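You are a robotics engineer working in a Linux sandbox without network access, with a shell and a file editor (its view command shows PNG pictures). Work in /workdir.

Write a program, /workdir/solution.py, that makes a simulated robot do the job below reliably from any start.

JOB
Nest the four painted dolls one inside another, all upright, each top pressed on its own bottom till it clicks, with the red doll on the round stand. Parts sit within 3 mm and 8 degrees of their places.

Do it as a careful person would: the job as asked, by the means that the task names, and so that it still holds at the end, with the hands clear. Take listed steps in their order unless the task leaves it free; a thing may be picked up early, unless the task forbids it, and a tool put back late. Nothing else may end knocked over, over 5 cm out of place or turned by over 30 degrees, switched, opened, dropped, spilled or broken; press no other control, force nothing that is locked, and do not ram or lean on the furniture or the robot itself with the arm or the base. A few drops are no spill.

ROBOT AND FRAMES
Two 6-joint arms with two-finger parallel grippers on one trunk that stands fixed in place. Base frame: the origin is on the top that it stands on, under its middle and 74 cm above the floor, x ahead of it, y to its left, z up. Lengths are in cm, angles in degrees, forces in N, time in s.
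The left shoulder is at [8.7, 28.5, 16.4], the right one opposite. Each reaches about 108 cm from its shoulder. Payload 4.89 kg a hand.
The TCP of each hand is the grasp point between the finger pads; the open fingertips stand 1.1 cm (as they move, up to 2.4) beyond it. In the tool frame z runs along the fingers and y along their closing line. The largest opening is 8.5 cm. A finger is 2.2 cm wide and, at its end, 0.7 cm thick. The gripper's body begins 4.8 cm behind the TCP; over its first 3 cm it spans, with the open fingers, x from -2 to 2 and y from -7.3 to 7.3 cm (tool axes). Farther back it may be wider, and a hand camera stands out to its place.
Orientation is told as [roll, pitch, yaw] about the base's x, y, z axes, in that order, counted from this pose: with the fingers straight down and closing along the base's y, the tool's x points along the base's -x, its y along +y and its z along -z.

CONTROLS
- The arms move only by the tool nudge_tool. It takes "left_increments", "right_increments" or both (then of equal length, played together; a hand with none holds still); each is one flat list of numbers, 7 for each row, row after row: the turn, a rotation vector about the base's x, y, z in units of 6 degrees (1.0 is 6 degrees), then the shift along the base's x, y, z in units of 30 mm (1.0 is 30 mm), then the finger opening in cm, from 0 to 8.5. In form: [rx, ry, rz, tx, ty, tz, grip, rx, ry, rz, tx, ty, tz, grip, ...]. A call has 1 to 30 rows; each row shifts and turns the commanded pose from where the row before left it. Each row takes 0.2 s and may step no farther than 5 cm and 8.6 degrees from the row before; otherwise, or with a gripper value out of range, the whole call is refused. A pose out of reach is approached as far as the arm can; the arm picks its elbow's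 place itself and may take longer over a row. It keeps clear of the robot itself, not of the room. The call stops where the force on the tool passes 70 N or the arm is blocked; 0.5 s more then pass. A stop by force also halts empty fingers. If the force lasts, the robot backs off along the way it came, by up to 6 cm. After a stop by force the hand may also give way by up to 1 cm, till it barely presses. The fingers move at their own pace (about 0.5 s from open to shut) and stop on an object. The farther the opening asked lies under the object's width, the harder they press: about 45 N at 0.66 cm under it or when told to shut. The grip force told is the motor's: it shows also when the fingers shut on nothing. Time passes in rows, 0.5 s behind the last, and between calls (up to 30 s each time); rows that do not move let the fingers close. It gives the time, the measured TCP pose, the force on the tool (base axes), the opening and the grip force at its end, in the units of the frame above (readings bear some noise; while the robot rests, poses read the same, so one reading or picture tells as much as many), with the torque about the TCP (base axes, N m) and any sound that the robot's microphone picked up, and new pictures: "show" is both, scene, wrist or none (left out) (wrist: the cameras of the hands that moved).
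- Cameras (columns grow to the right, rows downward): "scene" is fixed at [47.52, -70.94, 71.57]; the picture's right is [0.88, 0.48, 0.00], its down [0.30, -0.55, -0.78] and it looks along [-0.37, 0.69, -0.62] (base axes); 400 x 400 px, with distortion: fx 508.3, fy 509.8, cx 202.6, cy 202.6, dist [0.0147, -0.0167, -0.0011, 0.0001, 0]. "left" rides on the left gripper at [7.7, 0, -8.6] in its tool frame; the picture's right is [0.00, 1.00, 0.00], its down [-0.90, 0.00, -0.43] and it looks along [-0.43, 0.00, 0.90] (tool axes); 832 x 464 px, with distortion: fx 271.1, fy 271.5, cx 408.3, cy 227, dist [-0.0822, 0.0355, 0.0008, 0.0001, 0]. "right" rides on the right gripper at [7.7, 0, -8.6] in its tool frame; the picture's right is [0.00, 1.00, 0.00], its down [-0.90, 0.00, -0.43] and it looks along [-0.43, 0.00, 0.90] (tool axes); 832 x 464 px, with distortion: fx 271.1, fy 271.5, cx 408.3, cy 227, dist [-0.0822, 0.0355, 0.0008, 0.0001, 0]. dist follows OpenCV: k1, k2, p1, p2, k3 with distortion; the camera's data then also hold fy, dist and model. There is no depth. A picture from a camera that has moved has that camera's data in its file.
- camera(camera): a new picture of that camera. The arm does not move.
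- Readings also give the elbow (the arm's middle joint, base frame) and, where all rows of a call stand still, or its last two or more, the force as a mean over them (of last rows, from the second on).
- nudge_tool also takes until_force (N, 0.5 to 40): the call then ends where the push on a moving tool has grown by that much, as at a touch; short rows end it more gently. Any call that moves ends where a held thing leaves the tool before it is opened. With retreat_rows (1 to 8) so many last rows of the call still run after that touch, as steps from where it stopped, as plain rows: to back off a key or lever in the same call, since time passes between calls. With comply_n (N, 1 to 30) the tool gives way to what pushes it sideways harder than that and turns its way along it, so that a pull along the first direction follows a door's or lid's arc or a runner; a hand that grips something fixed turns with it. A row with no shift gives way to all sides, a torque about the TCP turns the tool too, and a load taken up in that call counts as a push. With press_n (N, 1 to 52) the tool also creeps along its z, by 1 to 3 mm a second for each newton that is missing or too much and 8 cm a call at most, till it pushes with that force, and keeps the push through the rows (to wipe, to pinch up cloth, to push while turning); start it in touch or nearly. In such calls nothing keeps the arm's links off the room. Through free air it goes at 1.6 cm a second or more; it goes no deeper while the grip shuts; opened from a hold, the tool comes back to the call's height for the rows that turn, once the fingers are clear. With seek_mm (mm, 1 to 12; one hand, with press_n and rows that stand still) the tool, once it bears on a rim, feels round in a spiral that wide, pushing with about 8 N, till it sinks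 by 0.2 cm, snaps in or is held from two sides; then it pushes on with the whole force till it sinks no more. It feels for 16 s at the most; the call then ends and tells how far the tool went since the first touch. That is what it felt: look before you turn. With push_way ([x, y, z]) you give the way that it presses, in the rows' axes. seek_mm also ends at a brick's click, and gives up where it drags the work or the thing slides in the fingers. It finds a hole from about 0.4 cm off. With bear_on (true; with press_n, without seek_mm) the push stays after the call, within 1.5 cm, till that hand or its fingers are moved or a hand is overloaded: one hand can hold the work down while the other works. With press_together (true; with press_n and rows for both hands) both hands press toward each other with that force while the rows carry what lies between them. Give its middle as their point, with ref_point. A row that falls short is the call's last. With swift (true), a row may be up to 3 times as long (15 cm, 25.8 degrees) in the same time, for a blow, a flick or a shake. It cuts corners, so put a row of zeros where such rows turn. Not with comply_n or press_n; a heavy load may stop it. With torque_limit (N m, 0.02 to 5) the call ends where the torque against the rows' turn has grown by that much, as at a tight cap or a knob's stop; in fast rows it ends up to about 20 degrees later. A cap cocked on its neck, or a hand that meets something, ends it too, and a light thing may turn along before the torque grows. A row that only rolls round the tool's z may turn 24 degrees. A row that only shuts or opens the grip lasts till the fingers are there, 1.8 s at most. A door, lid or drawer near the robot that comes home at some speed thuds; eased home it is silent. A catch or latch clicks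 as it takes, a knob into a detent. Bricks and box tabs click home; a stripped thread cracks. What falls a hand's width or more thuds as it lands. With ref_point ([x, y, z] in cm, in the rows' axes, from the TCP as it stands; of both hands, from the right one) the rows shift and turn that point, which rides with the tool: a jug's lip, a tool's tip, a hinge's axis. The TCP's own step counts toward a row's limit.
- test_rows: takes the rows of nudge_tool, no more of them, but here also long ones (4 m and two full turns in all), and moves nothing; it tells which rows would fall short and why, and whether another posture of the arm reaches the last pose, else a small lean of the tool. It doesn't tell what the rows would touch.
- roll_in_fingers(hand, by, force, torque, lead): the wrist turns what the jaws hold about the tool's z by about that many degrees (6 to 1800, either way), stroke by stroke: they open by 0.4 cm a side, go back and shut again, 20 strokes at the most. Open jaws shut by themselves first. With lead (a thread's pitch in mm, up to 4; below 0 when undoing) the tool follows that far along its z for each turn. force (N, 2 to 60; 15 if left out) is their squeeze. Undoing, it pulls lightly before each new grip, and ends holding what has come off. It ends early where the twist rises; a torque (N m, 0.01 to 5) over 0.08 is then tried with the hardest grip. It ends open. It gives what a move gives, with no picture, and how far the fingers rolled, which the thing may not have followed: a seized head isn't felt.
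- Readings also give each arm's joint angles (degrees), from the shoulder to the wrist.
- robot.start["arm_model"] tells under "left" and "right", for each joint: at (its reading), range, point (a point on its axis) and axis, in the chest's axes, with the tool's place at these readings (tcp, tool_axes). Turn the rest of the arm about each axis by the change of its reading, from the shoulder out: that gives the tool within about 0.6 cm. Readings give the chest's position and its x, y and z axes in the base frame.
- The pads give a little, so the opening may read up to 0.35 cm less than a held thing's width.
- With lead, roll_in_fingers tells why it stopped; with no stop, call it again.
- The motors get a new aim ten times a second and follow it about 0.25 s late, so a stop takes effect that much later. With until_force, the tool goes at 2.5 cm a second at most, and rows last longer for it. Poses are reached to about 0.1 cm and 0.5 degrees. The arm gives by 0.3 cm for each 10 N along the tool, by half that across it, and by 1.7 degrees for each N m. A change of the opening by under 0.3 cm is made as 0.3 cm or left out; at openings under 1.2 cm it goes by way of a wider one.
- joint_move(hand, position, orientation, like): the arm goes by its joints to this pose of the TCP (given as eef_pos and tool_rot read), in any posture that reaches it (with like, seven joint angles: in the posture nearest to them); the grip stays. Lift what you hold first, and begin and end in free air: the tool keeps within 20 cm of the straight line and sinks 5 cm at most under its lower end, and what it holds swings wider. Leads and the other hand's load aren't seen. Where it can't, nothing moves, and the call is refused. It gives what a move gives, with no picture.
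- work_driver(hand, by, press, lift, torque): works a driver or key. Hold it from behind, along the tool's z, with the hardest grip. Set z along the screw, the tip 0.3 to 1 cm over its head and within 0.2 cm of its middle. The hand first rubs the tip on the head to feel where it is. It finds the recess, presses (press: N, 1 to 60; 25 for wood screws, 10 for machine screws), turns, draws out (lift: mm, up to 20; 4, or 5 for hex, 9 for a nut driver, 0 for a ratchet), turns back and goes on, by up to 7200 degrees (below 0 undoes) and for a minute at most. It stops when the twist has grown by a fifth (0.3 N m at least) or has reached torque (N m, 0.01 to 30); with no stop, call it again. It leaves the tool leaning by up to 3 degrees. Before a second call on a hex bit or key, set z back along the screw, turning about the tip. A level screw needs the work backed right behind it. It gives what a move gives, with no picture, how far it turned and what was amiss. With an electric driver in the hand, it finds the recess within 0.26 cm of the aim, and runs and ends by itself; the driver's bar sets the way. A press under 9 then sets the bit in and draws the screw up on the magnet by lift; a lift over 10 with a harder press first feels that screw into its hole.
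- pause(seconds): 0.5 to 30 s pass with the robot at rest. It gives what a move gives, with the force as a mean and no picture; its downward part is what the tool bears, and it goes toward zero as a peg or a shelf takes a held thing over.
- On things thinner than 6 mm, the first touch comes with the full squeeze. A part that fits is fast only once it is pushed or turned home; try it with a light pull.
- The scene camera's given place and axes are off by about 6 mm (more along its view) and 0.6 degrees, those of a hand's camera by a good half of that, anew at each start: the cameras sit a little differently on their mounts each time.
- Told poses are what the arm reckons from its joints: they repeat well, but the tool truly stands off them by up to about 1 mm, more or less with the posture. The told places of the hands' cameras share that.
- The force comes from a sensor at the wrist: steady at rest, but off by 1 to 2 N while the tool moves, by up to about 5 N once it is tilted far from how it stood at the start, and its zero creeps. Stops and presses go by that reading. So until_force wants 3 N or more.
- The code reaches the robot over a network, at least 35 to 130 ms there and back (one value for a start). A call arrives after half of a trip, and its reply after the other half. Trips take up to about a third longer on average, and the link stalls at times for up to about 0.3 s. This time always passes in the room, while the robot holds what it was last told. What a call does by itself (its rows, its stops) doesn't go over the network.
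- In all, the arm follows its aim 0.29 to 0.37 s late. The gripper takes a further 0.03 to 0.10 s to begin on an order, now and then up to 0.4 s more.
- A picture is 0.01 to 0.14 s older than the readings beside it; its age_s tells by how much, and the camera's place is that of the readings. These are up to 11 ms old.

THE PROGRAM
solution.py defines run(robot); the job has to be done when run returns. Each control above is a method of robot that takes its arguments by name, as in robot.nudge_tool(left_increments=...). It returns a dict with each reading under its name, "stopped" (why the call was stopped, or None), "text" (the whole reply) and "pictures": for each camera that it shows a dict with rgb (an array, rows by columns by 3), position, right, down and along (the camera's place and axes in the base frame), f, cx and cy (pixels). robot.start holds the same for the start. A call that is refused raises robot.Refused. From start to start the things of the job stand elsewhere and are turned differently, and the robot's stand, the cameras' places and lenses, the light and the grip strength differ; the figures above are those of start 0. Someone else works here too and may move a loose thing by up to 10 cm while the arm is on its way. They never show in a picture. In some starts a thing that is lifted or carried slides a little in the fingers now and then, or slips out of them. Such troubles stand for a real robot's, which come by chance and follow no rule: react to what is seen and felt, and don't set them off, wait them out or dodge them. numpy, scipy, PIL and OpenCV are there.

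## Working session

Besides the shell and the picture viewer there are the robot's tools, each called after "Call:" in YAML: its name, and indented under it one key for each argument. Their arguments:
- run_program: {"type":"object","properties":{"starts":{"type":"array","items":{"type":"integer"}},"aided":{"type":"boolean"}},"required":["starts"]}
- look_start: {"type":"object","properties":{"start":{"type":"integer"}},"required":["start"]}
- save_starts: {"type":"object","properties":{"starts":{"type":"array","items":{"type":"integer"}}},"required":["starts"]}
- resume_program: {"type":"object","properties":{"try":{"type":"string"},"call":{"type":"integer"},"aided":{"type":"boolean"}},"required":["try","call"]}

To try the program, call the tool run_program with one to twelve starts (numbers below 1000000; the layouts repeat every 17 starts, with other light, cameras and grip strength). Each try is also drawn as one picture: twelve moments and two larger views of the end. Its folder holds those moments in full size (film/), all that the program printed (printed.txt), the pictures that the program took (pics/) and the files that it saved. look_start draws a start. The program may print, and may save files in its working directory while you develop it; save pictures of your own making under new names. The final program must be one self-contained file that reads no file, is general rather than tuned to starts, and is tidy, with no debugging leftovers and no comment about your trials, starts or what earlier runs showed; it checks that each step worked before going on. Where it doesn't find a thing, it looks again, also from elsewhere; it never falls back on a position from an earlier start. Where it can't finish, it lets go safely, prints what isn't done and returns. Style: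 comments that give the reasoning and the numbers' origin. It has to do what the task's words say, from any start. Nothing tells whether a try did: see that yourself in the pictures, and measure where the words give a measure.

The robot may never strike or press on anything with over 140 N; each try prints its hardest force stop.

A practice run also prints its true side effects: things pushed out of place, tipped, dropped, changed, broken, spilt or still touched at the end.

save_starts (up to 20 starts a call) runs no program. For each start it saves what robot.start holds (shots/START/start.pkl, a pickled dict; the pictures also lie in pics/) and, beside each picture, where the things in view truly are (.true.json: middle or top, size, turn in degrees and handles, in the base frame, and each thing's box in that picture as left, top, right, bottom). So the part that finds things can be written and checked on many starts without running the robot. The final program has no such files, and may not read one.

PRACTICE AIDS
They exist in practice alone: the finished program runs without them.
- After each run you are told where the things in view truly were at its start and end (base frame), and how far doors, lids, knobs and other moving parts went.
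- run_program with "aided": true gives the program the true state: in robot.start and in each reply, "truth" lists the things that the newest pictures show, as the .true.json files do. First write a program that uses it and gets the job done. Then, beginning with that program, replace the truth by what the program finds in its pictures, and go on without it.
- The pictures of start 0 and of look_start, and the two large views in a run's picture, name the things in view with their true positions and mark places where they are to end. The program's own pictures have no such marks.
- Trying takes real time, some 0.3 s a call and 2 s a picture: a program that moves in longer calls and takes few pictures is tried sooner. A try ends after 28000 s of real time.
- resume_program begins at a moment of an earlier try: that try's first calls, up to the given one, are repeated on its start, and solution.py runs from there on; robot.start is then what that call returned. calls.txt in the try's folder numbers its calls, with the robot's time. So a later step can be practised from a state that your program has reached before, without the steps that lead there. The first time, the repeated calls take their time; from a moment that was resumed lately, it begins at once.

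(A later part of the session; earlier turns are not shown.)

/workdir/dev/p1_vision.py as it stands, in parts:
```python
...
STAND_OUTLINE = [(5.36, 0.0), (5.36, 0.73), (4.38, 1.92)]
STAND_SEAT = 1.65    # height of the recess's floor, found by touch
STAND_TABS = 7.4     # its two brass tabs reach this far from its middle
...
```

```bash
                arm.travel(Pose((x, y * arm.side, 30), (0, 25, yaw * arm.side)), self.bodies())
            except Mishap:
                continue
            yield arm.look()

    def calibrate(self, arm):
        """Finds the stand, and by it how the camera sits on this hand. The
        stand cannot move, and views from opposite sides part the two."""
        views = []
        for view in self.views_from(arm, STATIONS + MORE_STATIONS):
            views.append(view)
            found = assign(candidates(STAND, views))
            if found and found[STAND][0] > 0.6:
                break
        else:
            raise Mishap("the stand is nowhere to be seen")
        stand = found[STAND][1]
        # All poses keep the fingertips above the tallest loose part (6.8 cm).
        for turn, height, back in ((100, 20, 2), (30, 13, 4), (-40, 22, 9), (-110, 13, 4)):
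            pose = Pose(stand.origin + UP * height, (0, 0, arm.bearing(stand.origin) + turn))
            for pose in (pose.shifted(-back * pose.axes[:, 0]), pose):
                if arm.reaches([pose]):
                    arm.travel(pose, [stand])
                    views.append(arm.look())
                    break
        views = [view for view in views if settle(stand, [view], 0.6)[1] > 0.5]
        mount, stand, error = calibrate(views, stand)
        if len(views) < 3 or error > 0.6:
            raise Mishap(f"the {arm.name} camera's views of the stand disagree")
        arm.mount, self.stand = mount, stand

    def survey(self, fallen=True):
        """Looks the table over, and from more places until all is found."""
        views = []
        for stations in (STATIONS, MORE_STATIONS):
            for arm in sorted(self.arms, key=lambda arm: arm is not self.arm):
                views += self.views_from(arm, stations)
            self.overview = views
            missing = self.take_stock(views, fallen)
            if not missing:
                return
        raise Mishap("cannot find the " + " and the ".join(s.name for s in missing))

    def take_stock(self, views, fallen):
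        """Decides how far the job has got and where its parts are. A mishap
        may have done a step or undone some. Gives the shapes not found."""
        options = range(min(self.steps_done + 1, len(STEPS)) + 1)
        entries = {shape: candidates(shape, views, self.stand, fallen)
                   for shape in {s for steps in options for s in shapes_after(steps)}}

        def reading(steps):
            shapes = shapes_after(steps)
            found = assign([entry for shape in shapes for entry in entries[shape]])
            worth = sum(found[s][0] - 0.2 if s in found else -0.3 for s in shapes)
            return worth + 0.1 * (steps == self.steps_done), steps, found

        _, steps, found = max(map(reading, options), key=lambda r: r[0])
        self.parts = {shape: body for shape, (_, body) in found.items()}
        missing = [shape for shape in shapes_after(steps) if shape not in found]
        if not missing:
            self.steps_done = steps
        return missing

    def look(self):
        """A view from where the working hand is. Parts that have plainly
        left their places are looked for nearby."""
        view = self.arm.look()
        table = view.without(self.arm.held) if self.arm.load else view
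        for shape, body in self.parts.items():
            if view.shows(view.project(body.middle), 20) and agreement(body, [table]) < -0.3:
                self.parts[shape] = self.search_near(body, table) or body
        return view

    def search_near(self, body, view):
        """Somebody may move a thing by up to 10 cm."""
        entries = [entry for entry in candidates(body.shape, [view], self.stand, body.tilt > 20)
                   if level_distance(entry[1].middle, body.middle) < 12]
        found = assign(entries, self.bodies(body.shape, STAND))
        return found[body.shape][1] if found else None

    def locate(self, body, view):
        """Measures a body that rests on something, and notes its place."""
        others = self.bodies(body.shape, STAND)
        if self.arm.load:
            view = view.without(self.arm.held)
            others.append(self.arm.held)
        if body.shape is BARE:
            if any(other.distance(body.origin) < BARE.radius for other in self.bodies()):
                raise Moved
            return body
        lean = 5.0 if 1 < body.tilt < 179 else 0.0
        for _ in range(2):
            guess, score = settle(body, [view], 0.3, lean)
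            fitted, share = measure(guess, view, lean=lean, others=others)
            if score > LEAST_MATCH and share > 0.4:
                if body.shape is not STAND:
                    self.parts[body.shape] = fitted
                return fitted
            body = self.search_near(body, view) or body
        raise Mishap(f"the {body.shape.name} is not where it was")

    def check_load(self, view):
        """Follows the load if it has slid in the fingers."""
        arm = self.arm
        fitted, share = measure(arm.held, view, 0.5, 5.0, self.bodies(STAND))
        if np.linalg.norm(fitted.origin - arm.held.origin) > 0.3 and share > 0.6:
            arm.load = arm.pose.to_tool(fitted)
        if agreement(arm.held, [view]) < LEAST_MATCH:
            guess, _ = settle(arm.held, [view], 0.5, 15.0, 0.5)
            fitted, share = measure(guess, view, 0.5, 5.0, self.bodies(STAND))
            if agreement(fitted, [view]) < LEAST_MATCH:
                raise Mishap(f"the {fitted.shape.name} does not show in the fingers")
            arm.load = arm.pose.to_tool(fitted)

    # Planning

    @staticmethod
    def way_to_grip(body, pitch, yaw):
        """A pose to look from, with the fingertips well above the body, and
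        the grip below it."""
        grip = gripping(body, pitch, yaw)
        return [grip.at_height(body.highest + 6.0), grip]

    @staticmethod
    def way_to_place(load, target, axis, pitch, yaw):
        """A pose with the camera over the target, one with the load over it,
        and the load's final pose."""
        final = placing(load, seated(load.shape, target, axis), pitch, yaw)
        hover = final.shifted(UP * (target.shape.height - target.shape.seat + 1.5))
        back = CAMERA_REACH if target.shape is not BARE and not pitch else 0
        return [hover.shifted(-back * final.axes[:, 0] * (1, 1, 0)), hover, final]

    def best_yaw(self, way, yaws, near, obstacles, opening, load=None):
        """The yaw whose way has room, is reached, and is near a given one."""
        arm, ranked = self.arm, []
        for yaw in yaws:
            path = way(yaw)
            room = arm.clearances(sample_path(path[:1] + path, 1.5, 15), obstacles, opening, load)
            bearing = arm.bearing(path[-1].position)
            if room.min() > 0.1 and abs(yaw - bearing) < 165:
                ranked.append((abs(yaw - near) + 0.5 * abs(yaw - bearing)
                               - 200 * min(room[:-1].min(initial=9), 1.5), yaw, path))
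        for _, yaw, path in sorted(ranked, key=lambda entry: entry[0]):
            # The end must leave some play for the last corrections.
            play = [path[-1].shifted(0.6 * np.array(way))
                    for way in ((1, 1, 0), (1, -1, -1), (-1, -1, 0), (-1, 1, -1))]
            height = max(HUB[2], arm.pose.position[2])
            if arm.reaches(arm.by_way_of(HUB, height, arm.pose, path[0]) + path[1:] + play):
                return yaw
        return None

    def all_yaws(self, place):
        return self.arm.bearing(place) + np.arange(-150, 151, 20)

    def plan_grip(self, body, pitch):
        """A lying body is gripped across, an upright one from any side."""
        yaws = self.all_yaws(body.origin)
        if 20 < body.tilt < 160:
            turns = (0, 180) if pitch == 0 else (0,)
            yaws = [unwrap(heading(body.axis) + turn, yaws.mean()) for turn in turns]
        return self.best_yaw(lambda yaw: self.way_to_grip(body, pitch, yaw), yaws,
                             self.arm.pose.angles[2], self.bodies(body.shape),
                             body.shape.grip.width + 2.0)

    def plan_place(self, load, target, axis, pitch, near):
        yaws = self.all_yaws(target.origin)
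        if axis[2] < 0.5:
            yaws = [heading(axis)]
        return self.best_yaw(lambda yaw: self.way_to_place(load, target, axis, pitch, yaw),
                             yaws, near, self.bodies(load.shape, target.shape),
                             load.shape.grip.width + 1.5, load)

    def plan(self, body, target, pitches, axis=UP):
        """Picks an arm and parks the other. Gives the grip's pitch and yaw
        and the pitch for placing, or None if no arm can do it."""
        arms = sorted(self.arms, key=lambda arm: arm is not self.arm)
        for swing, arm in itertools.product((PARKED, SWUNG_OUT), arms):
            self.use(arm, swing)
            for take, give in pitches:
                yaw = self.plan_grip(body, take)
                if yaw is None:
                    continue
                load = gripping(body, take, yaw).to_tool(body)
                if self.plan_place(load, target, axis, give, yaw) is not None:
                    return take, yaw, give
        return None

    def free_spot(self, near, *but):
        """A bare piece of table in front, where either arm works well."""
        grid = np.array([(x, y, 0.0) for x in range(26, 50, 2) for y in range(-20, 21, 2)])
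        room = np.min([body.distance(grid) for body in self.bodies(*but)], axis=0)
        cost = np.linalg.norm(grid - near, axis=1) - 10 * np.minimum(room, 8.0)
        for place in grid[np.argsort(cost)]:
            spot = Body(BARE, place)
            disc = spot.from_own(BARE.spots)
            if any((view.colours_at(view.project(disc)) == TABLE).mean() > 0.7
                   for view in self.overview):
                return spot
        raise Mishap("no bare spot on the table")

    # Handling

    def pick(self, shape, pitch, yaw):
        arm, body = self.arm, self.parts[shape]
        width = shape.grip.width

        def way_after_looking(allowed):
            nonlocal body, yaw
            before, body = body, self.locate(body, self.look())
            if level_distance(before.middle, body.middle) > allowed:
                raise Moved
            if 20 < body.tilt < 160:
                yaw += (heading(body.axis) - yaw + 90) % 180 - 90
            return self.way_to_grip(body, pitch, yaw)

        arm.set_fingers(width + 2.0)
        arm.travel(self.way_to_grip(body, pitch, yaw)[0], self.bodies())
        above, grip = way_after_looking(1.5)
        arm.move(above)
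        if arm.feel(grip):
            raise Mishap(f"the fingers met something beside the {shape.name}")
        arm.trim(way_after_looking(0.6)[1])
        arm.set_fingers(width + 0.3)    # so that the pads arrive gently
        arm.set_fingers(0)
        if abs(arm.gap - width) > 0.45:
            raise Mishap(f"the fingers did not close on the {shape.name} as they should")
        body = self.locate(body, arm.look())
        arm.load = arm.pose.to_tool(body)
        del self.parts[shape]
        arm.rise(2.0)
        self.check_load(arm.look())

    def place(self, target, pitch, axis=UP):
        """Brings the load to rest on the target and lets go. Gives the
        target as last measured."""
        arm = self.arm
        for _ in range(5):
            yaw = self.plan_place(arm.load, target, axis, pitch, arm.pose.angles[2])
            if yaw is None:
                raise Mishap(f"the {target.shape.name} is out of reach")
            arm.travel(self.way_to_place(arm.load, target, axis, pitch, yaw)[0], self.bodies())
            view = self.look()
            self.check_load(view)
            before, target = target, self.locate(target, view)
            if level_distance(before.origin, target.origin) > 1.5:
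                continue
            _, hover, final = self.way_to_place(arm.load, target, axis, pitch, yaw)
            arm.move(hover)
            if target.shape.mouth:
                seen = self.locate(target, self.look())
                if level_distance(seen.origin, target.origin) > 0.3:
                    target = seen
                    continue
            if self.lower(target, final):
                self.release()
                return target
            arm.move(hover)
        raise Mishap(f"the {arm.load.shape.name} does not go home")

    def lower(self, target, final):
        """Lowers the load to its final pose, and presses a top home. Tells
        whether it got there."""
        arm = self.arm
        is_top = target.shape in FILLED.values()
        arm.clicked = False
        arm.wait(0.5)
        weight = arm.lift
        # Stop for a last correction just before the load meets the lip.
        last = final.shifted(UP * (LIP_HEIGHT + 0.5 if is_top else
                                   target.shape.height - target.shape.seat + 0.5))
        arm.trim(final.at_height(arm.pose.position[2]))
        if arm.feel(last):
            return False
        arm.trim(last)
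        touched = arm.feel(final.shifted(-UP * 0.8), SLOW)
        # A top that stays 0.5 cm high is on the lip's edge, not round it.
        if not touched or arm.pose.position[2] - final.position[2] > 0.45:
            return arm.clicked
        while is_top and not arm.clicked and arm.lift - weight < HARDEST_PUSH:
            if arm.pose.position[2] < final.position[2] - 1.5:
                break
            # 0.2 cm add about 4.5 N. The arm also gives sideways under them.
            drift = np.clip(final.position - arm.pose.position, -0.1, 0.1)
            arm.nudge((drift[0], drift[1], -0.2))
        for _ in range(12):
            if arm.lift - weight < 2.5:
                break
            drift = np.clip(final.position - arm.pose.position, -0.1, 0.1)
            arm.nudge((drift[0], drift[1], np.clip(0.025 * (arm.lift - weight), 0.1, 0.3)))
        return arm.clicked or not is_top

    def release(self):
        arm = self.arm
        body, arm.load = arm.held, None
        arm.set_fingers(body.shape.grip.width + 1.5)
        arm.move(arm.pose.at_height(body.highest + 6.0))

    def carry(self, shape, target, pitches, axis=UP):
        """Takes a part to the target, if an arm can; gives the target then."""
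        plan = self.plan(self.parts[shape], target, pitches, axis)
        if plan is None:
            return None
        self.pick(shape, *plan[:2])
        return self.place(target, plan[2], axis)

    def bring_forward(self, shape):
        """Stands a part upright on a bare spot in front."""
        body = self.parts[shape]
        spot = self.free_spot(body.middle, shape)
        if body.tilt < 20:
            # Near an arm's own foot only a leaning hand gets there.
            pitches = [(pitch, pitch) for pitch in (0, 25, 45, -25)]
        else:
            pitches = [(pitch, pitch - body.tilt) for pitch in body.tilt - np.array([42, 50, 34])]
        if not self.carry(shape, spot, pitches):
            raise Mishap(f"no arm reaches the {shape.name}")
        self.locate(seated(shape, spot), self.look())

    def put_on_stand(self, shape):
        stand = self.carry(shape, self.stand, [(0, 0)])
        if not stand:
            return self.bring_forward(shape)
        view = self.look()
        body = self.locate(seated(shape, stand), view)
        self.centred = self.off_centre(body, view) < 0.15

    def off_centre(self, body, view):
        """Both are measured in one picture, so the camera's errors cancel."""
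        stand, _ = measure(self.stand, view, others=self.bodies(STAND))
        return level_distance(body.origin, stand.origin)

    def join(self, part, target, result):
        reached = self.carry(part, self.parts[target], [(0, 0)])
        if not reached:
            # Whichever lies farther from the open middle is brought there.
            return self.bring_forward(max(
                (part, target), key=lambda s: level_distance(self.parts[s].origin, HUB)))
        del self.parts[target]
        view = self.look()
        body = self.locate(Body(result, reached.origin), view)
        self.steps_done += 1
        if result.paint == RED:
            self.centred = self.off_centre(body, view) < 0.15

    def next_step(self):
        """Does one thing; tells whether there was anything left to do."""
        red = next(body for shape, body in self.parts.items()
                   if shape.paint == RED and shape is not TOP[RED])
        astray = [body for body in self.parts.values()
                  if body.tilt > 20 or (body is not red and body.lowest > 1)]
        if astray:
            self.bring_forward(astray[0].shape)
        elif not self.centred and self.steps_done in (4, 6):
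            self.put_on_stand(red.shape)
        elif self.steps_done < len(STEPS):
            self.join(*STEPS[self.steps_done])
        else:
            return False
        return True

    def free_hand(self):
        """Sets down what is held and lifts the hand clear."""
        arm = self.arm
        if arm.load:
            arm.move(arm.pose.at_height(max(arm.pose.position[2], arm.pose.position[2] + 3)))
            body = arm.held
            spot = self.free_spot(body.middle)
            self.place(spot, arm.pose.angles[1])
            self.parts[body.shape] = seated(body.shape, spot)
        if arm.pose.position[2] < 16:
            arm.set_fingers(max(arm.opening, arm.gap + 1.5 * (arm.opening == 0)))
            arm.move(arm.pose.at_height(18))

    def work(self):
        """Works until the job is done or the rounds are used up; gives the
        last trouble in that case."""
        calibrated, surveyed, trouble = [], False, None
        for _ in range(ROUNDS):
            try:
                self.free_hand()
                for arm in self.arms:
                    if arm not in calibrated:
                        self.calibrate(arm)
                        calibrated.append(arm)
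                if not surveyed:
                    self.survey(fallen=trouble is not None)
                    surveyed = True
                if not self.next_step():
                    return None
            except Moved:
                print("A part has moved; planning anew.")
            except Mishap as mishap:
                print(f"Trouble: {mishap}; looking the table over.")
                surveyed, trouble = False, mishap
        return trouble or "the parts keep moving"


def run(robot):
    job = Job(robot)
    trouble = job.work()
    for arm in job.arms:
        job.park(arm)
    print(f"Not done: {trouble}." if trouble else "The dolls are nested and on the stand.")
E
cat > debug.py <<'E'


# ======== debugging wrapper (not part of the final program) ========
import pickle, time, traceback
np.set_printoptions(precision=2, suppress=True, linewidth=200)
_LOG = []; _S = {'truth': {}, 'n': 0, 'clock': 0, 'pic': 0}
def _true_name(shape):
    n = DOLL_SIZES[shape.paint][0] if shape.paint in DOLL_SIZES else None
    if shape.paint == YELLOW: return 'little yellow doll'
    return n and n + (' doll top' if shape in TOP.values() else ' doll bottom')
def _err(body):
    t = _S['truth'].get(_true_name(body.shape))
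    if not t: return ''
    h = body.shape.height if (body.shape in TOP.values() or body.shape.paint == YELLOW) else BOTTOM[body.shape.paint].height
    return f"err {body.origin + body.axis * h / 2 - t['centre']} ttilt {t.get('tilt')}"
def _say(*a): print(f"[{_S['n']} {_S['clock']:.0f}s]", *a)
class _Robot:
    def __init__(s, r): s.r = r; s.start = r.start; s.Refused = r.Refused; s.tests = 0
    def __getattr__(s, name):
        def call(**k):
            _S['n'] += 1
            o = getattr(s.r, name)(**k)
            _S['clock'] = o.get('clock', _S['clock'])
            if name == 'test_rows': s.tests += 1
            if name == 'camera':
                _S['truth'] = {t['name']: t for t in o.get('truth', [])}; _S['pic'] = _S['n']
                j = _S['job']; a = [x for x in j.arms if x.name == k['camera']]
                _LOG.append(dict(n=_S['n'], cam=k['camera'], pic={x: y for x, y in o['pictures'][k['camera']].items() if x != 'rgb'}, truth=_S['truth'],
                                 mount=a[0].mount if a else None, pose=(a[0].pose.position, a[0].pose.angles) if a else None, gap=a[0].gap if a else None,
                                 load=(a[0].load.shape.name, a[0].load.origin, a[0].load.axis) if a and a[0].load else None, notes=[],
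                                 parts=[(b.shape.name, b.origin, b.axis) for b in j.bodies()]))
            if o.get('heard') or (o.get('stopped') and 'as much as was asked' not in o['stopped']):
                h = _S['job'].arm.name
                _say('  heard', o.get('heard'), 'stopped', str(o.get('stopped'))[:110], o.get(h + '_eef_pos'), o.get(h + '_force'))
            return o
        return call
def _wrap(cls, name, before=None, after=None):
    if not hasattr(cls, name): return
    f = getattr(cls, name)
    def g(self, *a, **k):
        if before: before(self, *a, **k)
        r = f(self, *a, **k)
        if after: after(self, r, *a, **k)
        return r
    setattr(cls, name, g)
_measure = measure
def measure(body, view, *a, **k):
    b, q = _measure(body, view, *a, **k); _S['m'] = (b, q)
    if _LOG: _LOG[-1]['notes'].append((b.shape.name, b.origin, b.axis, q))
    return b, q
_wrap(Job, 'calibrate', after=lambda s, r, arm: _say('calibrated', arm.name, arm.mount[:3], np.degrees(arm.mount[3:]), s.stand.origin))
_wrap(Job, 'take_stock', after=lambda s, r, views, *a: _say('stock', s.steps_done, 'missing', [x.name for x in r], [(b.shape.name, b.middle.round(1).tolist(), round(b.tilt), round(agreement(b, views), 2)) for b in s.parts.values()]))
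_wrap(Job, 'locate', after=lambda s, r, *a, **k: _say('  locate', r.shape.name, r.origin, f'tilt {r.tilt:.0f} q {_S["m"][1]:.2f}', _err(r)))
_wrap(Job, 'check_load', after=lambda s, r, *a: _say('  load', s.arm.held.origin, f'tilt {s.arm.held.tilt:.0f} gap {s.arm.gap}', _err(s.arm.held), '| fit', _S['m'][0].origin - s.arm.held.origin, f'tilt {_S["m"][0].tilt:.0f} q {_S["m"][1]:.2f}'))
_wrap(Job, 'plan', after=lambda s, r, body, target, *a: _say('PLAN', body.shape.name, '->', target.shape.name, target.origin, s.arm.name, r and np.round(r), 'tests', s.arm.robot.tests))
_wrap(Job, 'lower', after=lambda s, r, target, final: _say('  lower', r, 'off', s.arm.pose.position - final.position, 'clicked', s.arm.clicked, 'gap', s.arm.gap))
_wrap(Job, 'off_centre', after=lambda s, r, *a: _say('  off centre', round(r, 3)))
_wrap(Job, '__init__', after=lambda s, r, *a: _S.update(job=s))
_run = run
def run(robot):
    t = time.process_time()
    try: _run(_Robot(robot))
    except Exception: traceback.print_exc(file=__import__('sys').stdout)
    _say('end; cpu', round(time.process_time() - t), 'pictures', len(_LOG))
    pickle.dump(_LOG, open('log.pkl', 'wb'))
E
cat > build.sh <<'E'
#!/bin/bash
cd /workdir/dev
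cat p1_vision.py p2_arm.py p3_job.py > sol.py
if [ "$1" = debug ]; then cat sol.py debug.py > ../solution.py; else cp sol.py ../solution.py; fi
python3 -c "import ast;ast.parse(open('/workdir/solution.py').read())" && wc -l ../solution.py
E
chmod +x build.sh; ./build.sh debug; python3 -c "
import sol; print(sol.shapes_after(3)[0].name, [s.name for s in sol.shapes_after(6)], sol.fingertip(0), sol.fingertip(8.5))
a=sol.Pose((0,0,0),(0,0,0)); print(sol.gripping(sol.Body(sol.DOLL[2],(0,0,0)),0,0).position)
"; python3 -m pyflakes sol.py 2>&1 | head
```

```text
1457 ../solution.py
blue top ['red doll'] 2.3650772280702403 1.1029081298614445
[0.         0.         5.01886787]
python3.13: No module named pyflakes
```

Call:
run_program:
  starts: [16,2]
  aided: true

```text
start 16: the program ran to its end; ended at 389 s after 373 calls; force stops 0; side effects: none; picture: runs/009_start16/film.png
truly, at the start (base frame, cm): red doll bottom middle [36.6, -4.2, 2.7], turned -14.0 degrees; blue doll bottom middle [25.5, 14.0, 2.2], turned 27.0 degrees; green doll bottom middle [14.4, -2.9, 1.6], turned -146.0 degrees; little yellow doll middle [21.1, -6.3, 2.0], turned 141.0 degrees; green doll top middle [41.2, 4.6, 1.9], turned -129.0 degrees; blue doll top middle [27.1, -14.4, 2.7], turned 148.0 degrees; red doll top middle [15.0, 12.0, 3.4], turned 134.0 degrees
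truly, at the end (base frame, cm): red doll bottom middle [25.6, 0.0, 4.3], turned -19.0 degrees; red doll top middle [25.6, 0.0, 10.0], turned 135.0 degrees
4 -0.03] clicked False gap 5.77
[289 297s]   locate red bottom [25.51  0.04  1.65] tilt 0 q 0.82 err [-0.09  0.04  0.08] ttilt 0
[289 297s]   off centre 0.055
[293 299s] PLAN blue doll -> red bottom [25.51  0.04  1.65] left [ 0. -2.  0.] tests 52
[299 304s]   locate blue doll [25.4  14.02  0.  ] tilt 0 q 0.83 err [ 0.    0.02 -0.02] ttilt 0
[303 310s]   locate blue doll [25.34 14.04  0.  ] tilt 0 q 0.71 err [-0.06  0.04 -0.02] ttilt 0
[307 314s]   locate blue doll [25.34 14.07  0.  ] tilt 0 q 0.58 err [-0.06  0.07 -0.02] ttilt 0
[310 316s]   load [25.3  14.12  1.97] tilt 0 gap 3.28 err [-0.1   0.12 -0.05] ttilt 0 | fit [ 0.08 -0.05 -0.06] tilt 1 q 0.76
[318 324s]   load [33.2   0.29  8.62] tilt 0 gap 3.28 err [-0.11  0.09  0.  ] ttilt 0 | fit [ 0.04 -0.07 -0.1 ] tilt 1 q 0.78
[318 324s]   locate red bottom [25.64  0.06  1.65] tilt 0 q 0.91 err [0.04 0.06 0.08] ttilt 0
[321 327s]   locate red bottom [25.62  0.01  1.65] tilt 0 q 0.92 err [0.02 0.01 0.08] ttilt 0
[324 334s]   lower True off [ 0.02 -0.03 -0.03] clicked False gap 3.28
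[328 338s]   locate red bottom with a doll in it [25.57  0.01  1.65] tilt 0 q 0.85 err [-0.03  0.01  0.08] ttilt 0
[328 338s]   off centre 0.141
[330 338s] PLAN red top -> red bottom with a doll in it [25.57  0.01  1.65] left [0. 2. 0.] tests 57
[336 343s]   locate red top [15.01 11.99  0.  ] tilt 0 q 0.90 err [ 0.01 -0.01  0.02] ttilt 0
[340 349s]   locate red top [14.93 12.    0.  ] tilt 0 q 0.71 err [-0.07  0.    0.02] ttilt 0
[345 354s]   locate red top [14.94 12.04  0.  ] tilt 0 q 0.60 err [-0.16  0.04  0.02] ttilt 0
[348 357s]   load [14.93 12.03  2.  ] tilt 0 gap 4.2 err [-0.07  0.03  0.02] ttilt 0 | fit [ 0.05  0.   -0.08] tilt 1 q 0.82
[356 367s]   load [33.27  0.27 12.79] tilt 0 gap 4.2 err [-0.13  0.08  0.01] ttilt 0 | fit [ 0.12 -0.03  0.07] tilt 3 q 0.89
[356 367s]   locate red bottom with a doll in it [25.65  0.06  1.65] tilt 0 q 0.97 err [0.05 0.06 0.08] ttilt 0
[359 370s]   locate red bottom with a doll in it [25.59  0.02  1.65] tilt 0 q 0.87 err [-0.01  0.02  0.08] ttilt 0
[365 379s]   heard snap stopped stopped in row 5 (left hand): the force on the tool changed by as much as was asked; the commanded pose now li [25.7, 0.0, 11.57] [-0.3, -0.7, -1.0]
[365 379s]   lower True off [ 0.01 -0.02  0.  ] clicked True gap 4.17
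[369 382s]   locate red doll [25.61 -0.01  1.65] tilt 0 q 1.00 err [ 0.01 -0.01  0.08] ttilt 0
[369 382s]   off centre 0.124
The dolls are nested and on the stand.
[373 388s] end; cpu 7 pictures 62

start 2: the program ran to its end; ended at 438 s after 580 calls; force stops 0; side effects: none; picture: runs/009_start2/film.png
truly, at the start (base frame, cm): red doll bottom middle [36.9, -18.3, 2.7], turned -26.0 degrees; blue doll bottom middle [34.9, 30.6, 2.2], turned 7.0 degrees; green doll bottom middle [9.2, 5.0, 1.6], turned 1.0 degrees; little yellow doll middle [18.3, 1.5, 2.0], turned -16.0 degrees; green doll top middle [33.8, 42.0, 1.9], turned -133.0 degrees; blue doll top middle [27.2, -6.9, 2.7], turned -94.0 degrees; red doll top middle [25.5, 41.1, 3.4], turned -7.0 degrees
truly, at the end (base frame, cm): red doll bottom middle [30.6, 10.0, 4.3], turned -28.0 degrees; red doll top middle [30.6, 10.0, 10.0], turned -20.0 degrees
err [-0.04 -0.04  0.08] ttilt 0
[338 329s]   lower True off [-0.02 -0.03 -0.06] clicked False gap 3.28
[342 333s]   locate red bottom with a doll in it [30.57  9.95  1.65] tilt 0 q 0.84 err [-0.03 -0.05  0.08] ttilt 0
[342 333s]   off centre 0.107
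[416 349s] PLAN red top -> red bottom with a doll in it [30.57  9.95  1.65] right None tests 122
[503 362s] PLAN red top -> bare table [40. 20.  0.] left [25. 30. 25.] tests 205
[509 370s]   locate red top [25.45 41.05  0.  ] tilt 0 q 0.94 err [-0.05 -0.05  0.02] ttilt 0
[513 375s]   locate red top [25.45 41.07  0.  ] tilt 0 q 0.89 err [-0.05 -0.03  0.02] ttilt 0
[519 381s]   locate red top [25.45 41.07  0.  ] tilt 0 q 0.81 err [-0.05 -0.03  0.02] ttilt 0
[522 383s]   load [25.41 41.05  1.94] tilt 0 gap 4.21 err [-0.09 -0.05 -0.04] ttilt 0 | fit [0.02 0.02 0.04] tilt 1 q 0.87
[529 389s]   load [39.98 20.05  1.53] tilt 0 gap 4.21 err [-0.11 -0.06  0.05] ttilt 0 | fit [ 0.04 -0.01  0.03] tilt 1 q 0.87
[529 389s]   locate bare table [40. 20.  0.] tilt 0 q 0.87 
[533 394s]   lower True off [ 0.04 -0.03  0.02] clicked False gap 4.21
[537 397s]   locate red top [40.05 19.97  0.  ] tilt 0 q 0.97 err [-0.05 -0.03  0.02] ttilt 0
[541 399s] PLAN red top -> red bottom with a doll in it [30.57  9.95  1.65] left [ 0. 16.  0.] tests 210
[547 403s]   locate red top [40.1  19.96  0.  ] tilt 0 q 0.86 err [-0.   -0.04  0.02] ttilt 0
[551 409s]   locate red top [39.99 19.98  0.  ] tilt 0 q 0.69 err [-0.11 -0.02  0.02] ttilt 0
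[556 414s]   locate red top [40.   20.01  0.  ] tilt 0 q 0.52 err [-0.1   0.01  0.02] ttilt 0
[559 416s]   load [39.99 20.01  1.97] tilt 0 gap 4.21 err [-0.11  0.01 -0.01] ttilt 0 | fit [ 0.06 -0.02 -0.14] tilt 1 q 0.77
[566 422s]   load [38.   12.14 12.65] tilt 0 gap 4.21 err [-0.1  -0.06 -0.03] ttilt 0 | fit [ 0.08  0.06 -0.  ] tilt 3 q 0.81
[566 422s]   locate red bottom with a doll in it [30.59  9.97  1.65] tilt 0 q 1.00 err [-0.01 -0.03  0.08] ttilt 0
[569 424s]   locate red bottom with a doll in it [30.56  9.95  1.65] tilt 0 q 0.88 err [-0.04 -0.05  0.08] ttilt 0
[572 430s]   heard snap stopped stopped in row 5 (left hand): the force on the tool changed by as much as was asked; the commanded pose now li [30.53, 9.96, 11.64] [1.0, 0.3, -1.1]
[572 430s]   lower True off [-0.03 -0.01  0.01] clicked True gap 4.21
[576 433s]   locate red doll [30.55  9.98  1.65] tilt 0 q 0.95 err [-0.05 -0.02  0.08] ttilt 0
[576 433s]   off centre 0.114
The dolls are nested and on the stand.
[580 438s] end; cpu 8 pictures 68
```

```bash
cd /workdir
cut -c1-230 runs/009_start16/printed.txt | head -62; grep -v "locate\|load" runs/009_start2/printed.txt | cut -c1-250
```

```text
[34 31s] calibrated left [ 0.26  0.28 -0.35] [ 0.35  0.3  -0.02] [25.5   0.01  0.  ]
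[68 71s] calibrated right [ 0.15 -0.09 -0.2 ] [ 0.12 -0.34 -0.25] [25.43 -0.01  0.  ]
[93 99s] stock 0 missing [] [('red top', [15.0, 11.9, 3.4], 0, 0.72), ('red bottom', [36.4, -4.3, 2.7], 0, 0.58), ('blue bottom', [25.5, 14.0, 2.2], 0, 0.55), ('blue top', [27.1, -14.5, 2.7], 0, 0.47), ('green top', [41.1, 4.5, 1.
[95 99s] PLAN yellow doll -> green bottom [14.41 -2.92  0.  ] left [ 0. 53.  0.] tests 27
[101 108s]   locate yellow doll [21.09 -6.29  0.  ] tilt 0 q 0.94 err [-0.01  0.01  0.  ] ttilt 0
[105 113s]   locate yellow doll [21.05 -6.29  0.  ] tilt 0 q 0.90 err [-0.05  0.01  0.  ] ttilt 0
[110 118s]   locate yellow doll [21.09 -6.25  0.  ] tilt 0 q 0.81 err [-0.01  0.05  0.  ] ttilt 1
[113 120s]   load [21.01 -6.28  1.95] tilt 0 gap 1.48 err [ 0.01  0.02 -0.05] ttilt 1 | fit [ 0.02  0.03 -0.13] tilt 0 q 0.71
[120 125s]   load [19.55  2.8   4.75] tilt 0 gap 1.48 err [-0.05 -0.01 -0.05] ttilt 1 | fit [ 0.05  0.01 -0.16] tilt 1 q 0.88
[120 125s]   locate green bottom [14.42 -2.84  0.  ] tilt 0 q 1.00 err [0.02 0.06 0.04] ttilt 0
[123 128s]   locate green bottom [14.44 -2.94  0.  ] tilt 0 q 0.78 err [ 0.04 -0.04  0.04] ttilt 0
[126 134s]   lower True off [ 0.01 -0.06  0.27] clicked False gap 1.48
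[130 137s]   locate green bottom with a doll in it [14.39 -2.92  0.  ] tilt 0 q 0.88 err [-0.01 -0.02  0.04] ttilt 0
[134 140s] PLAN green top -> green bottom with a doll in it [14.39 -2.92  0.  ] left [ 0. 38.  0.] tests 32
[140 146s]   locate green top [41.17  4.6   0.  ] tilt 0 q 0.80 err [-0.03  0.    0.01] ttilt 0
[144 151s]   locate green top [41.08  4.58  0.  ] tilt 0 q 0.64 err [-0.12 -0.02  0.01] ttilt 0
[151 158s]   locate green top [41.18  4.6   0.  ] tilt 0 q 0.47 err [-0.02  0.    0.01] ttilt 0
[154 160s]   load [41.19  4.57  1.96] tilt 0 gap 2.35 err [-0.11 -0.03 -0.03] ttilt 0 | fit [0.03 0.02 0.11] tilt 4 q 0.62
[161 167s]   load [21.21  0.67  5.94] tilt 0 gap 2.35 err [-0.09  0.06 -0.05] ttilt 0 | fit [0.03 0.   0.19] tilt 6 q 0.76
[161 167s]   locate green bottom with a doll in it [14.44 -2.83  0.  ] tilt 0 q 1.00 err [0.04 0.07 0.04] ttilt 0
[164 170s]   locate green bottom with a doll in it [14.36 -2.9   0.  ] tilt 0 q 0.70 err [-0.04 -0.    0.04] ttilt 0
[168 175s]   heard snap stopped stopped in row 6 (left hand): the force on the tool changed by as much as was asked; the commanded pose now li [14.38, -2.98, 6.78] [0.8, -0.2, 0.0]
[168 175s]   lower True off [-0.   -0.08  0.07] clicked True gap 2.35
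[172 179s]   locate green doll [14.37 -2.88  0.  ] tilt 0 q 0.70 err [-0.13  0.02  0.04] ttilt 0
[176 181s] PLAN green doll -> blue bottom [25.5  13.99  0.  ] left [ 0. 28.  0.] tests 37
[181 185s]   locate green doll [14.38 -2.85  0.  ] tilt 0 q 0.84 err [-0.12  0.05  0.04] ttilt 0
[185 190s]   locate green doll [14.36 -2.89  0.  ] tilt 0 q 0.78 err [-0.14  0.01  0.04] ttilt 0
[192 197s]   locate green doll [14.35 -2.84  0.  ] tilt 0 q 0.62 err [-0.05  0.06  0.04] ttilt 0
[195 199s]   load [14.38 -2.73  2.  ] tilt 0 gap 2.35 err [-0.12  0.07 -0.06] ttilt 1 | fit [ 0.13 -0.03 -0.12] tilt 1 q 0.74
[203 208s]   load [32.93 16.35  5.61] tilt 1 gap 2.35 err [ 0.06  0.08 -0.35] ttilt 0 | fit [0. 0. 0.] tilt 1 q 0.77
[203 208s]   locate blue bottom [25.48 14.1   0.  ] tilt 0 q 0.96 err [-0.02  0.1  -0.02] ttilt 0
[206 210s]   locate blue bottom [25.42 14.04  0.  ] tilt 0 q 0.81 err [-0.08  0.04 -0.02] ttilt 0
[209 217s]   lower True off [ 0.06 -0.05 -0.28] clicked False gap 2.35
[213 221s]   locate blue bottom with a doll in it [25.42 14.03  0.  ] tilt 0 q 0.82 err [-0.08  0.03 -0.02] ttilt 0
[217 223s] PLAN blue top -> blue bottom with a doll in it [25.42 14.03  0.  ] left [ 0. 13.  0.] tests 42
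[223 229s]   locate blue top [ 27.12 -14.39   0.  ] tilt 0 q 0.84 err [ 0.02  0.01 -0.03] ttilt 0
[227 235s]   locate blue top [ 26.96 -14.37   0.  ] tilt 0 q 0.69 err [-0.14  0.03 -0.03] ttilt 0
[232 240s]   locate blue top [ 26.93 -14.31   0.  ] tilt 0 q 0.61 err [-0.17 -0.01 -0.03] ttilt 0
[235 242s]   load [ 26.93 -14.27   1.99] tilt 0 gap 3.28 err [-0.17  0.03 -0.04] ttilt 0 | fit [0.04 0.03 0.07] tilt 2 q 0.64
[242 250s]   load [32.71 16.34  8.57] tilt 0 gap 3.28 err [-0.18 -0.04  0.04] ttilt 0 | fit [0.16 0.05 0.16] tilt 4 q 0.82
[242 250s]   locate blue bottom with a doll in it [25.47 14.08  0.  ] tilt 0 q 0.97 err [-0.03  0.08 -0.02] ttilt 0
[245 253s]   locate blue bottom with a doll in it [25.42 14.05  0.  ] tilt 0 q 0.67 err [-0.08  0.05 -0.02] ttilt 0
[249 259s]   heard snap stopped stopped in row 6 (left hand): the force on the tool changed by as much as was asked; the commanded pose now li [25.53, 14.07, 8.37] [0.2, -0.3, 0.1]
[249 259s]   lower True off [0.02 0.03 0.08] clicked True gap 3.25
[253 262s]   locate blue doll [25.37 13.99  0.  ] tilt 0 q 0.85 err [-0.03 -0.01 -0.02] ttilt 0
[257 264s] PLAN red bottom -> stand [25.43 -0.01  0.  ] left [0. 7. 0.] tests 47
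[263 270s]   locate red bottom [36.58 -4.15  0.  ] tilt 0 q 0.90 err [-0.02  0.05  0.03] ttilt 0
[267 276s]   locate red bottom [36.56 -4.16  0.  ] tilt 0 q 0.64 err [-0.04  0.04  0.03] ttilt 0
[271 280s]   locate red bottom [36.55 -4.16  0.  ] tilt 0 q 0.60 err [-0.05  0.04  0.03] ttilt 0
[274 282s]   load [36.52 -4.14  1.91] tilt 0 gap 5.77 err [-0.07 -0.04  0.04] ttilt 0 | fit [ 0.17 -0.04 -0.19] tilt 2 q 0.85
[281 287s]   load [33.13  0.19  3.36] tilt 0 gap 5.77 err [-0.07 -0.02 -0.01] ttilt 0 | fit [ 0.06 -0.09 -0.16] tilt 2 q 0.89
[281 287s]   locate stand [25.53  0.06  0.  ] tilt 0 q 0.98 
[285 293s]   lower True off [ 0.01 -0.04 -0.03] clicked False gap 5.77
[289 297s]   locate red bottom [25.51  0.04  1.65] tilt 0 q 0.82 err [-0.09  0.04  0.08] ttilt 0
[289 297s]   off centre 0.055
[293 299s] PLAN blue doll -> red bottom [25.51  0.04  1.65] left [ 0. -2.  0.] tests 52
[299 304s]   locate blue doll [25.4  14.02  0.  ] tilt 0 q 0.83 err [ 0.    0.02 -0.02] ttilt 0
[303 310s]   locate blue doll [25.34 14.04  0.  ] tilt 0 q 0.71 err [-0.06  0.04 -0.02] ttilt 0
[307 314s]   locate blue doll [25.34 14.07  0.  ] tilt 0 q 0.58 err [-0.06  0.07 -0.02] ttilt 0
[310 316s]   load [25.3  14.12  1.97] tilt 0 gap 3.28 err [-0.1   0.12 -0.05] ttilt 0 | fit [ 0.08 -0.05 -0.06] tilt 1 q 0.76
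[318 324s]   load [33.2   0.29  8.62] tilt 0 gap 3.28 err [-0.11  0.09  0.  ] ttilt 0 | fit [ 0.04 -0.07 -0.1 ] tilt 1 q 0.78
[318 324s]   locate red bottom [25.64  0.06  1.65] tilt 0 q 0.91 err [0.04 0.06 0.08] ttilt 0
[34 31s] calibrated left [0.69 0.03 0.13] [-0.19  0.29 -0.07] [30.49  9.94  0.  ]
[68 68s] calibrated right [-0.42  0.13  0.14] [-0.08 -0.02 -0.01] [30.5   9.97  0.  ]
[93 92s] stock 0 missing [] [('green top', [33.7, 41.9, 1.9], 0, 0.63), ('blue top', [27.1, -6.9, 2.7], 0, 0.6), ('red top', [25.5, 41.0, 3.4], 0, 0.55), ('red bottom', [36.9, -18.2, 2.7], 0, 0.51), ('blue bottom', [34.9, 30.4, 2.2], 0, 0.47), ('yell
[95 92s] PLAN yellow doll -> green bottom [9.23 4.89 0.  ] left [ 0. -5.  0.] tests 27
[129 125s]   lower True off [ 0.09 -0.02  0.31] clicked False gap 1.45
[137 130s] PLAN green top -> green bottom with a doll in it [9.14 4.99 0.  ] left [ 0. -1.  0.] tests 32
[171 166s]   heard snap stopped stopped in row 5 (left hand): the force on the tool changed by as much as was asked; the commanded pose now li [9.17, 4.95, 6.76] [0.5, -0.1, -0.1]
[171 166s]   lower True off [-0.01 -0.01  0.06] clicked True gap 2.35
[179 171s] PLAN green doll -> blue bottom [34.92 30.38  0.  ] left [  0. -14.   0.] tests 37
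[213 206s]   lower True off [-0.08  0.04 -0.03] clicked False gap 2.35
[221 212s] PLAN blue top -> blue bottom with a doll in it [34.93 30.56  0.  ] left [ 0. -2.  0.] tests 42
[259 252s]   heard snap stopped stopped in row 5 (left hand): the force on the tool changed by as much as was asked; the commanded pose now li [35.03, 30.52, 8.42] [0.7, -0.1, -0.3]
[259 252s]   lower True off [ 0.03 -0.02  0.13] clicked True gap 3.28
[267 257s] PLAN red bottom -> stand [30.5   9.97  0.  ] left [  0. -21.   0.] tests 47
[299 291s]   lower True off [-0.01  0.05 -0.03] clicked False gap 5.77
[303 294s]   off centre 0.069
[307 296s] PLAN blue doll -> red bottom [30.45 10.04  1.65] left [  0. -26.   0.] tests 52
[338 329s]   lower True off [-0.02 -0.03 -0.06] clicked False gap 3.28
[342 333s]   off centre 0.107
[416 349s] PLAN red top -> red bottom with a doll in it [30.57  9.95  1.65] right None tests 122
[503 362s] PLAN red top -> bare table [40. 20.  0.] left [25. 30. 25.] tests 205
[533 394s]   lower True off [ 0.04 -0.03  0.02] clicked False gap 4.21
[541 399s] PLAN red top -> red bottom with a doll in it [30.57  9.95  1.65] left [ 0. 16.  0.] tests 210
[572 430s]   heard snap stopped stopped in row 5 (left hand): the force on the tool changed by as much as was asked; the commanded pose now li [30.53, 9.96, 11.64] [1.0, 0.3, -1.1]
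[572 430s]   lower True off [-0.03 -0.01  0.01] clicked True gap 4.21
[576 433s]   off centre 0.114
The dolls are nested and on the stand.
[580 438s] end; cpu 8 pictures 68
```

View /workdir/runs/009_start2/film.png

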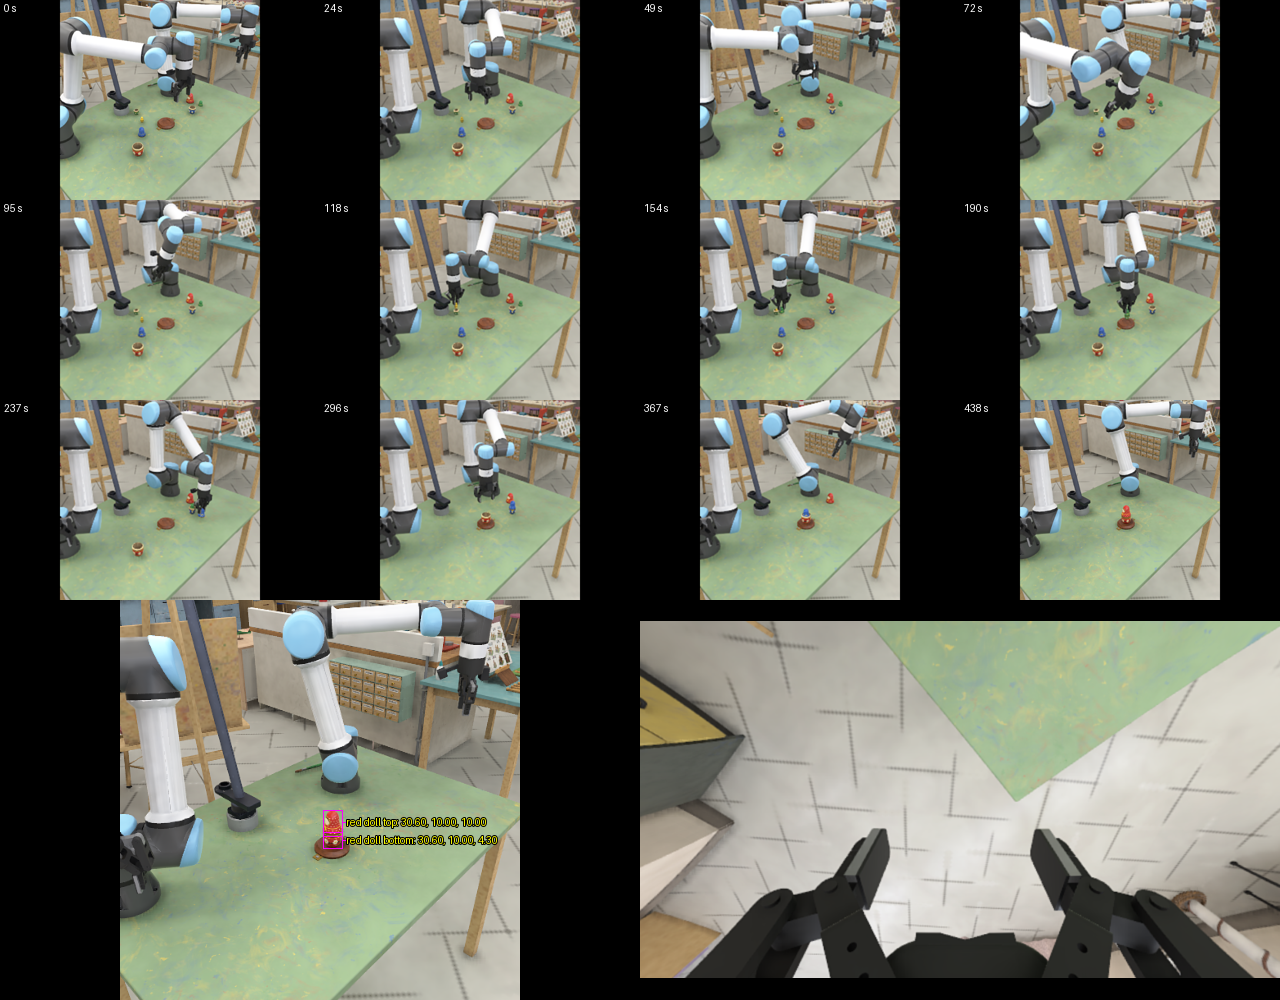

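```bash
cd /workdir/dev; python3 - <<'E'
s=open('debug.py').read()
s=s.replace('''def _say(*a): print(f"[{_S['n']} {_S['clock']:.0f}s]", *a)''','''import builtins
def _say(*a):
    with open('debug.txt', 'a') as f: builtins.print(f"[{_S['n']} {_S['clock']:.0f}s]", *a, file=f)
def print(*a):
    _say('***', *a); builtins.print(_S['n'], *a)''')
open('debug.py','w').write(s)
s=open('p1_vision.py').read()
s=s.replace("STAND_SEAT = 1.65 ","STAND_SEAT = 1.6  ")
open('p1_vision.py','w').write(s)
E
./build.sh debug
```

```text
1461 ../solution.py
```

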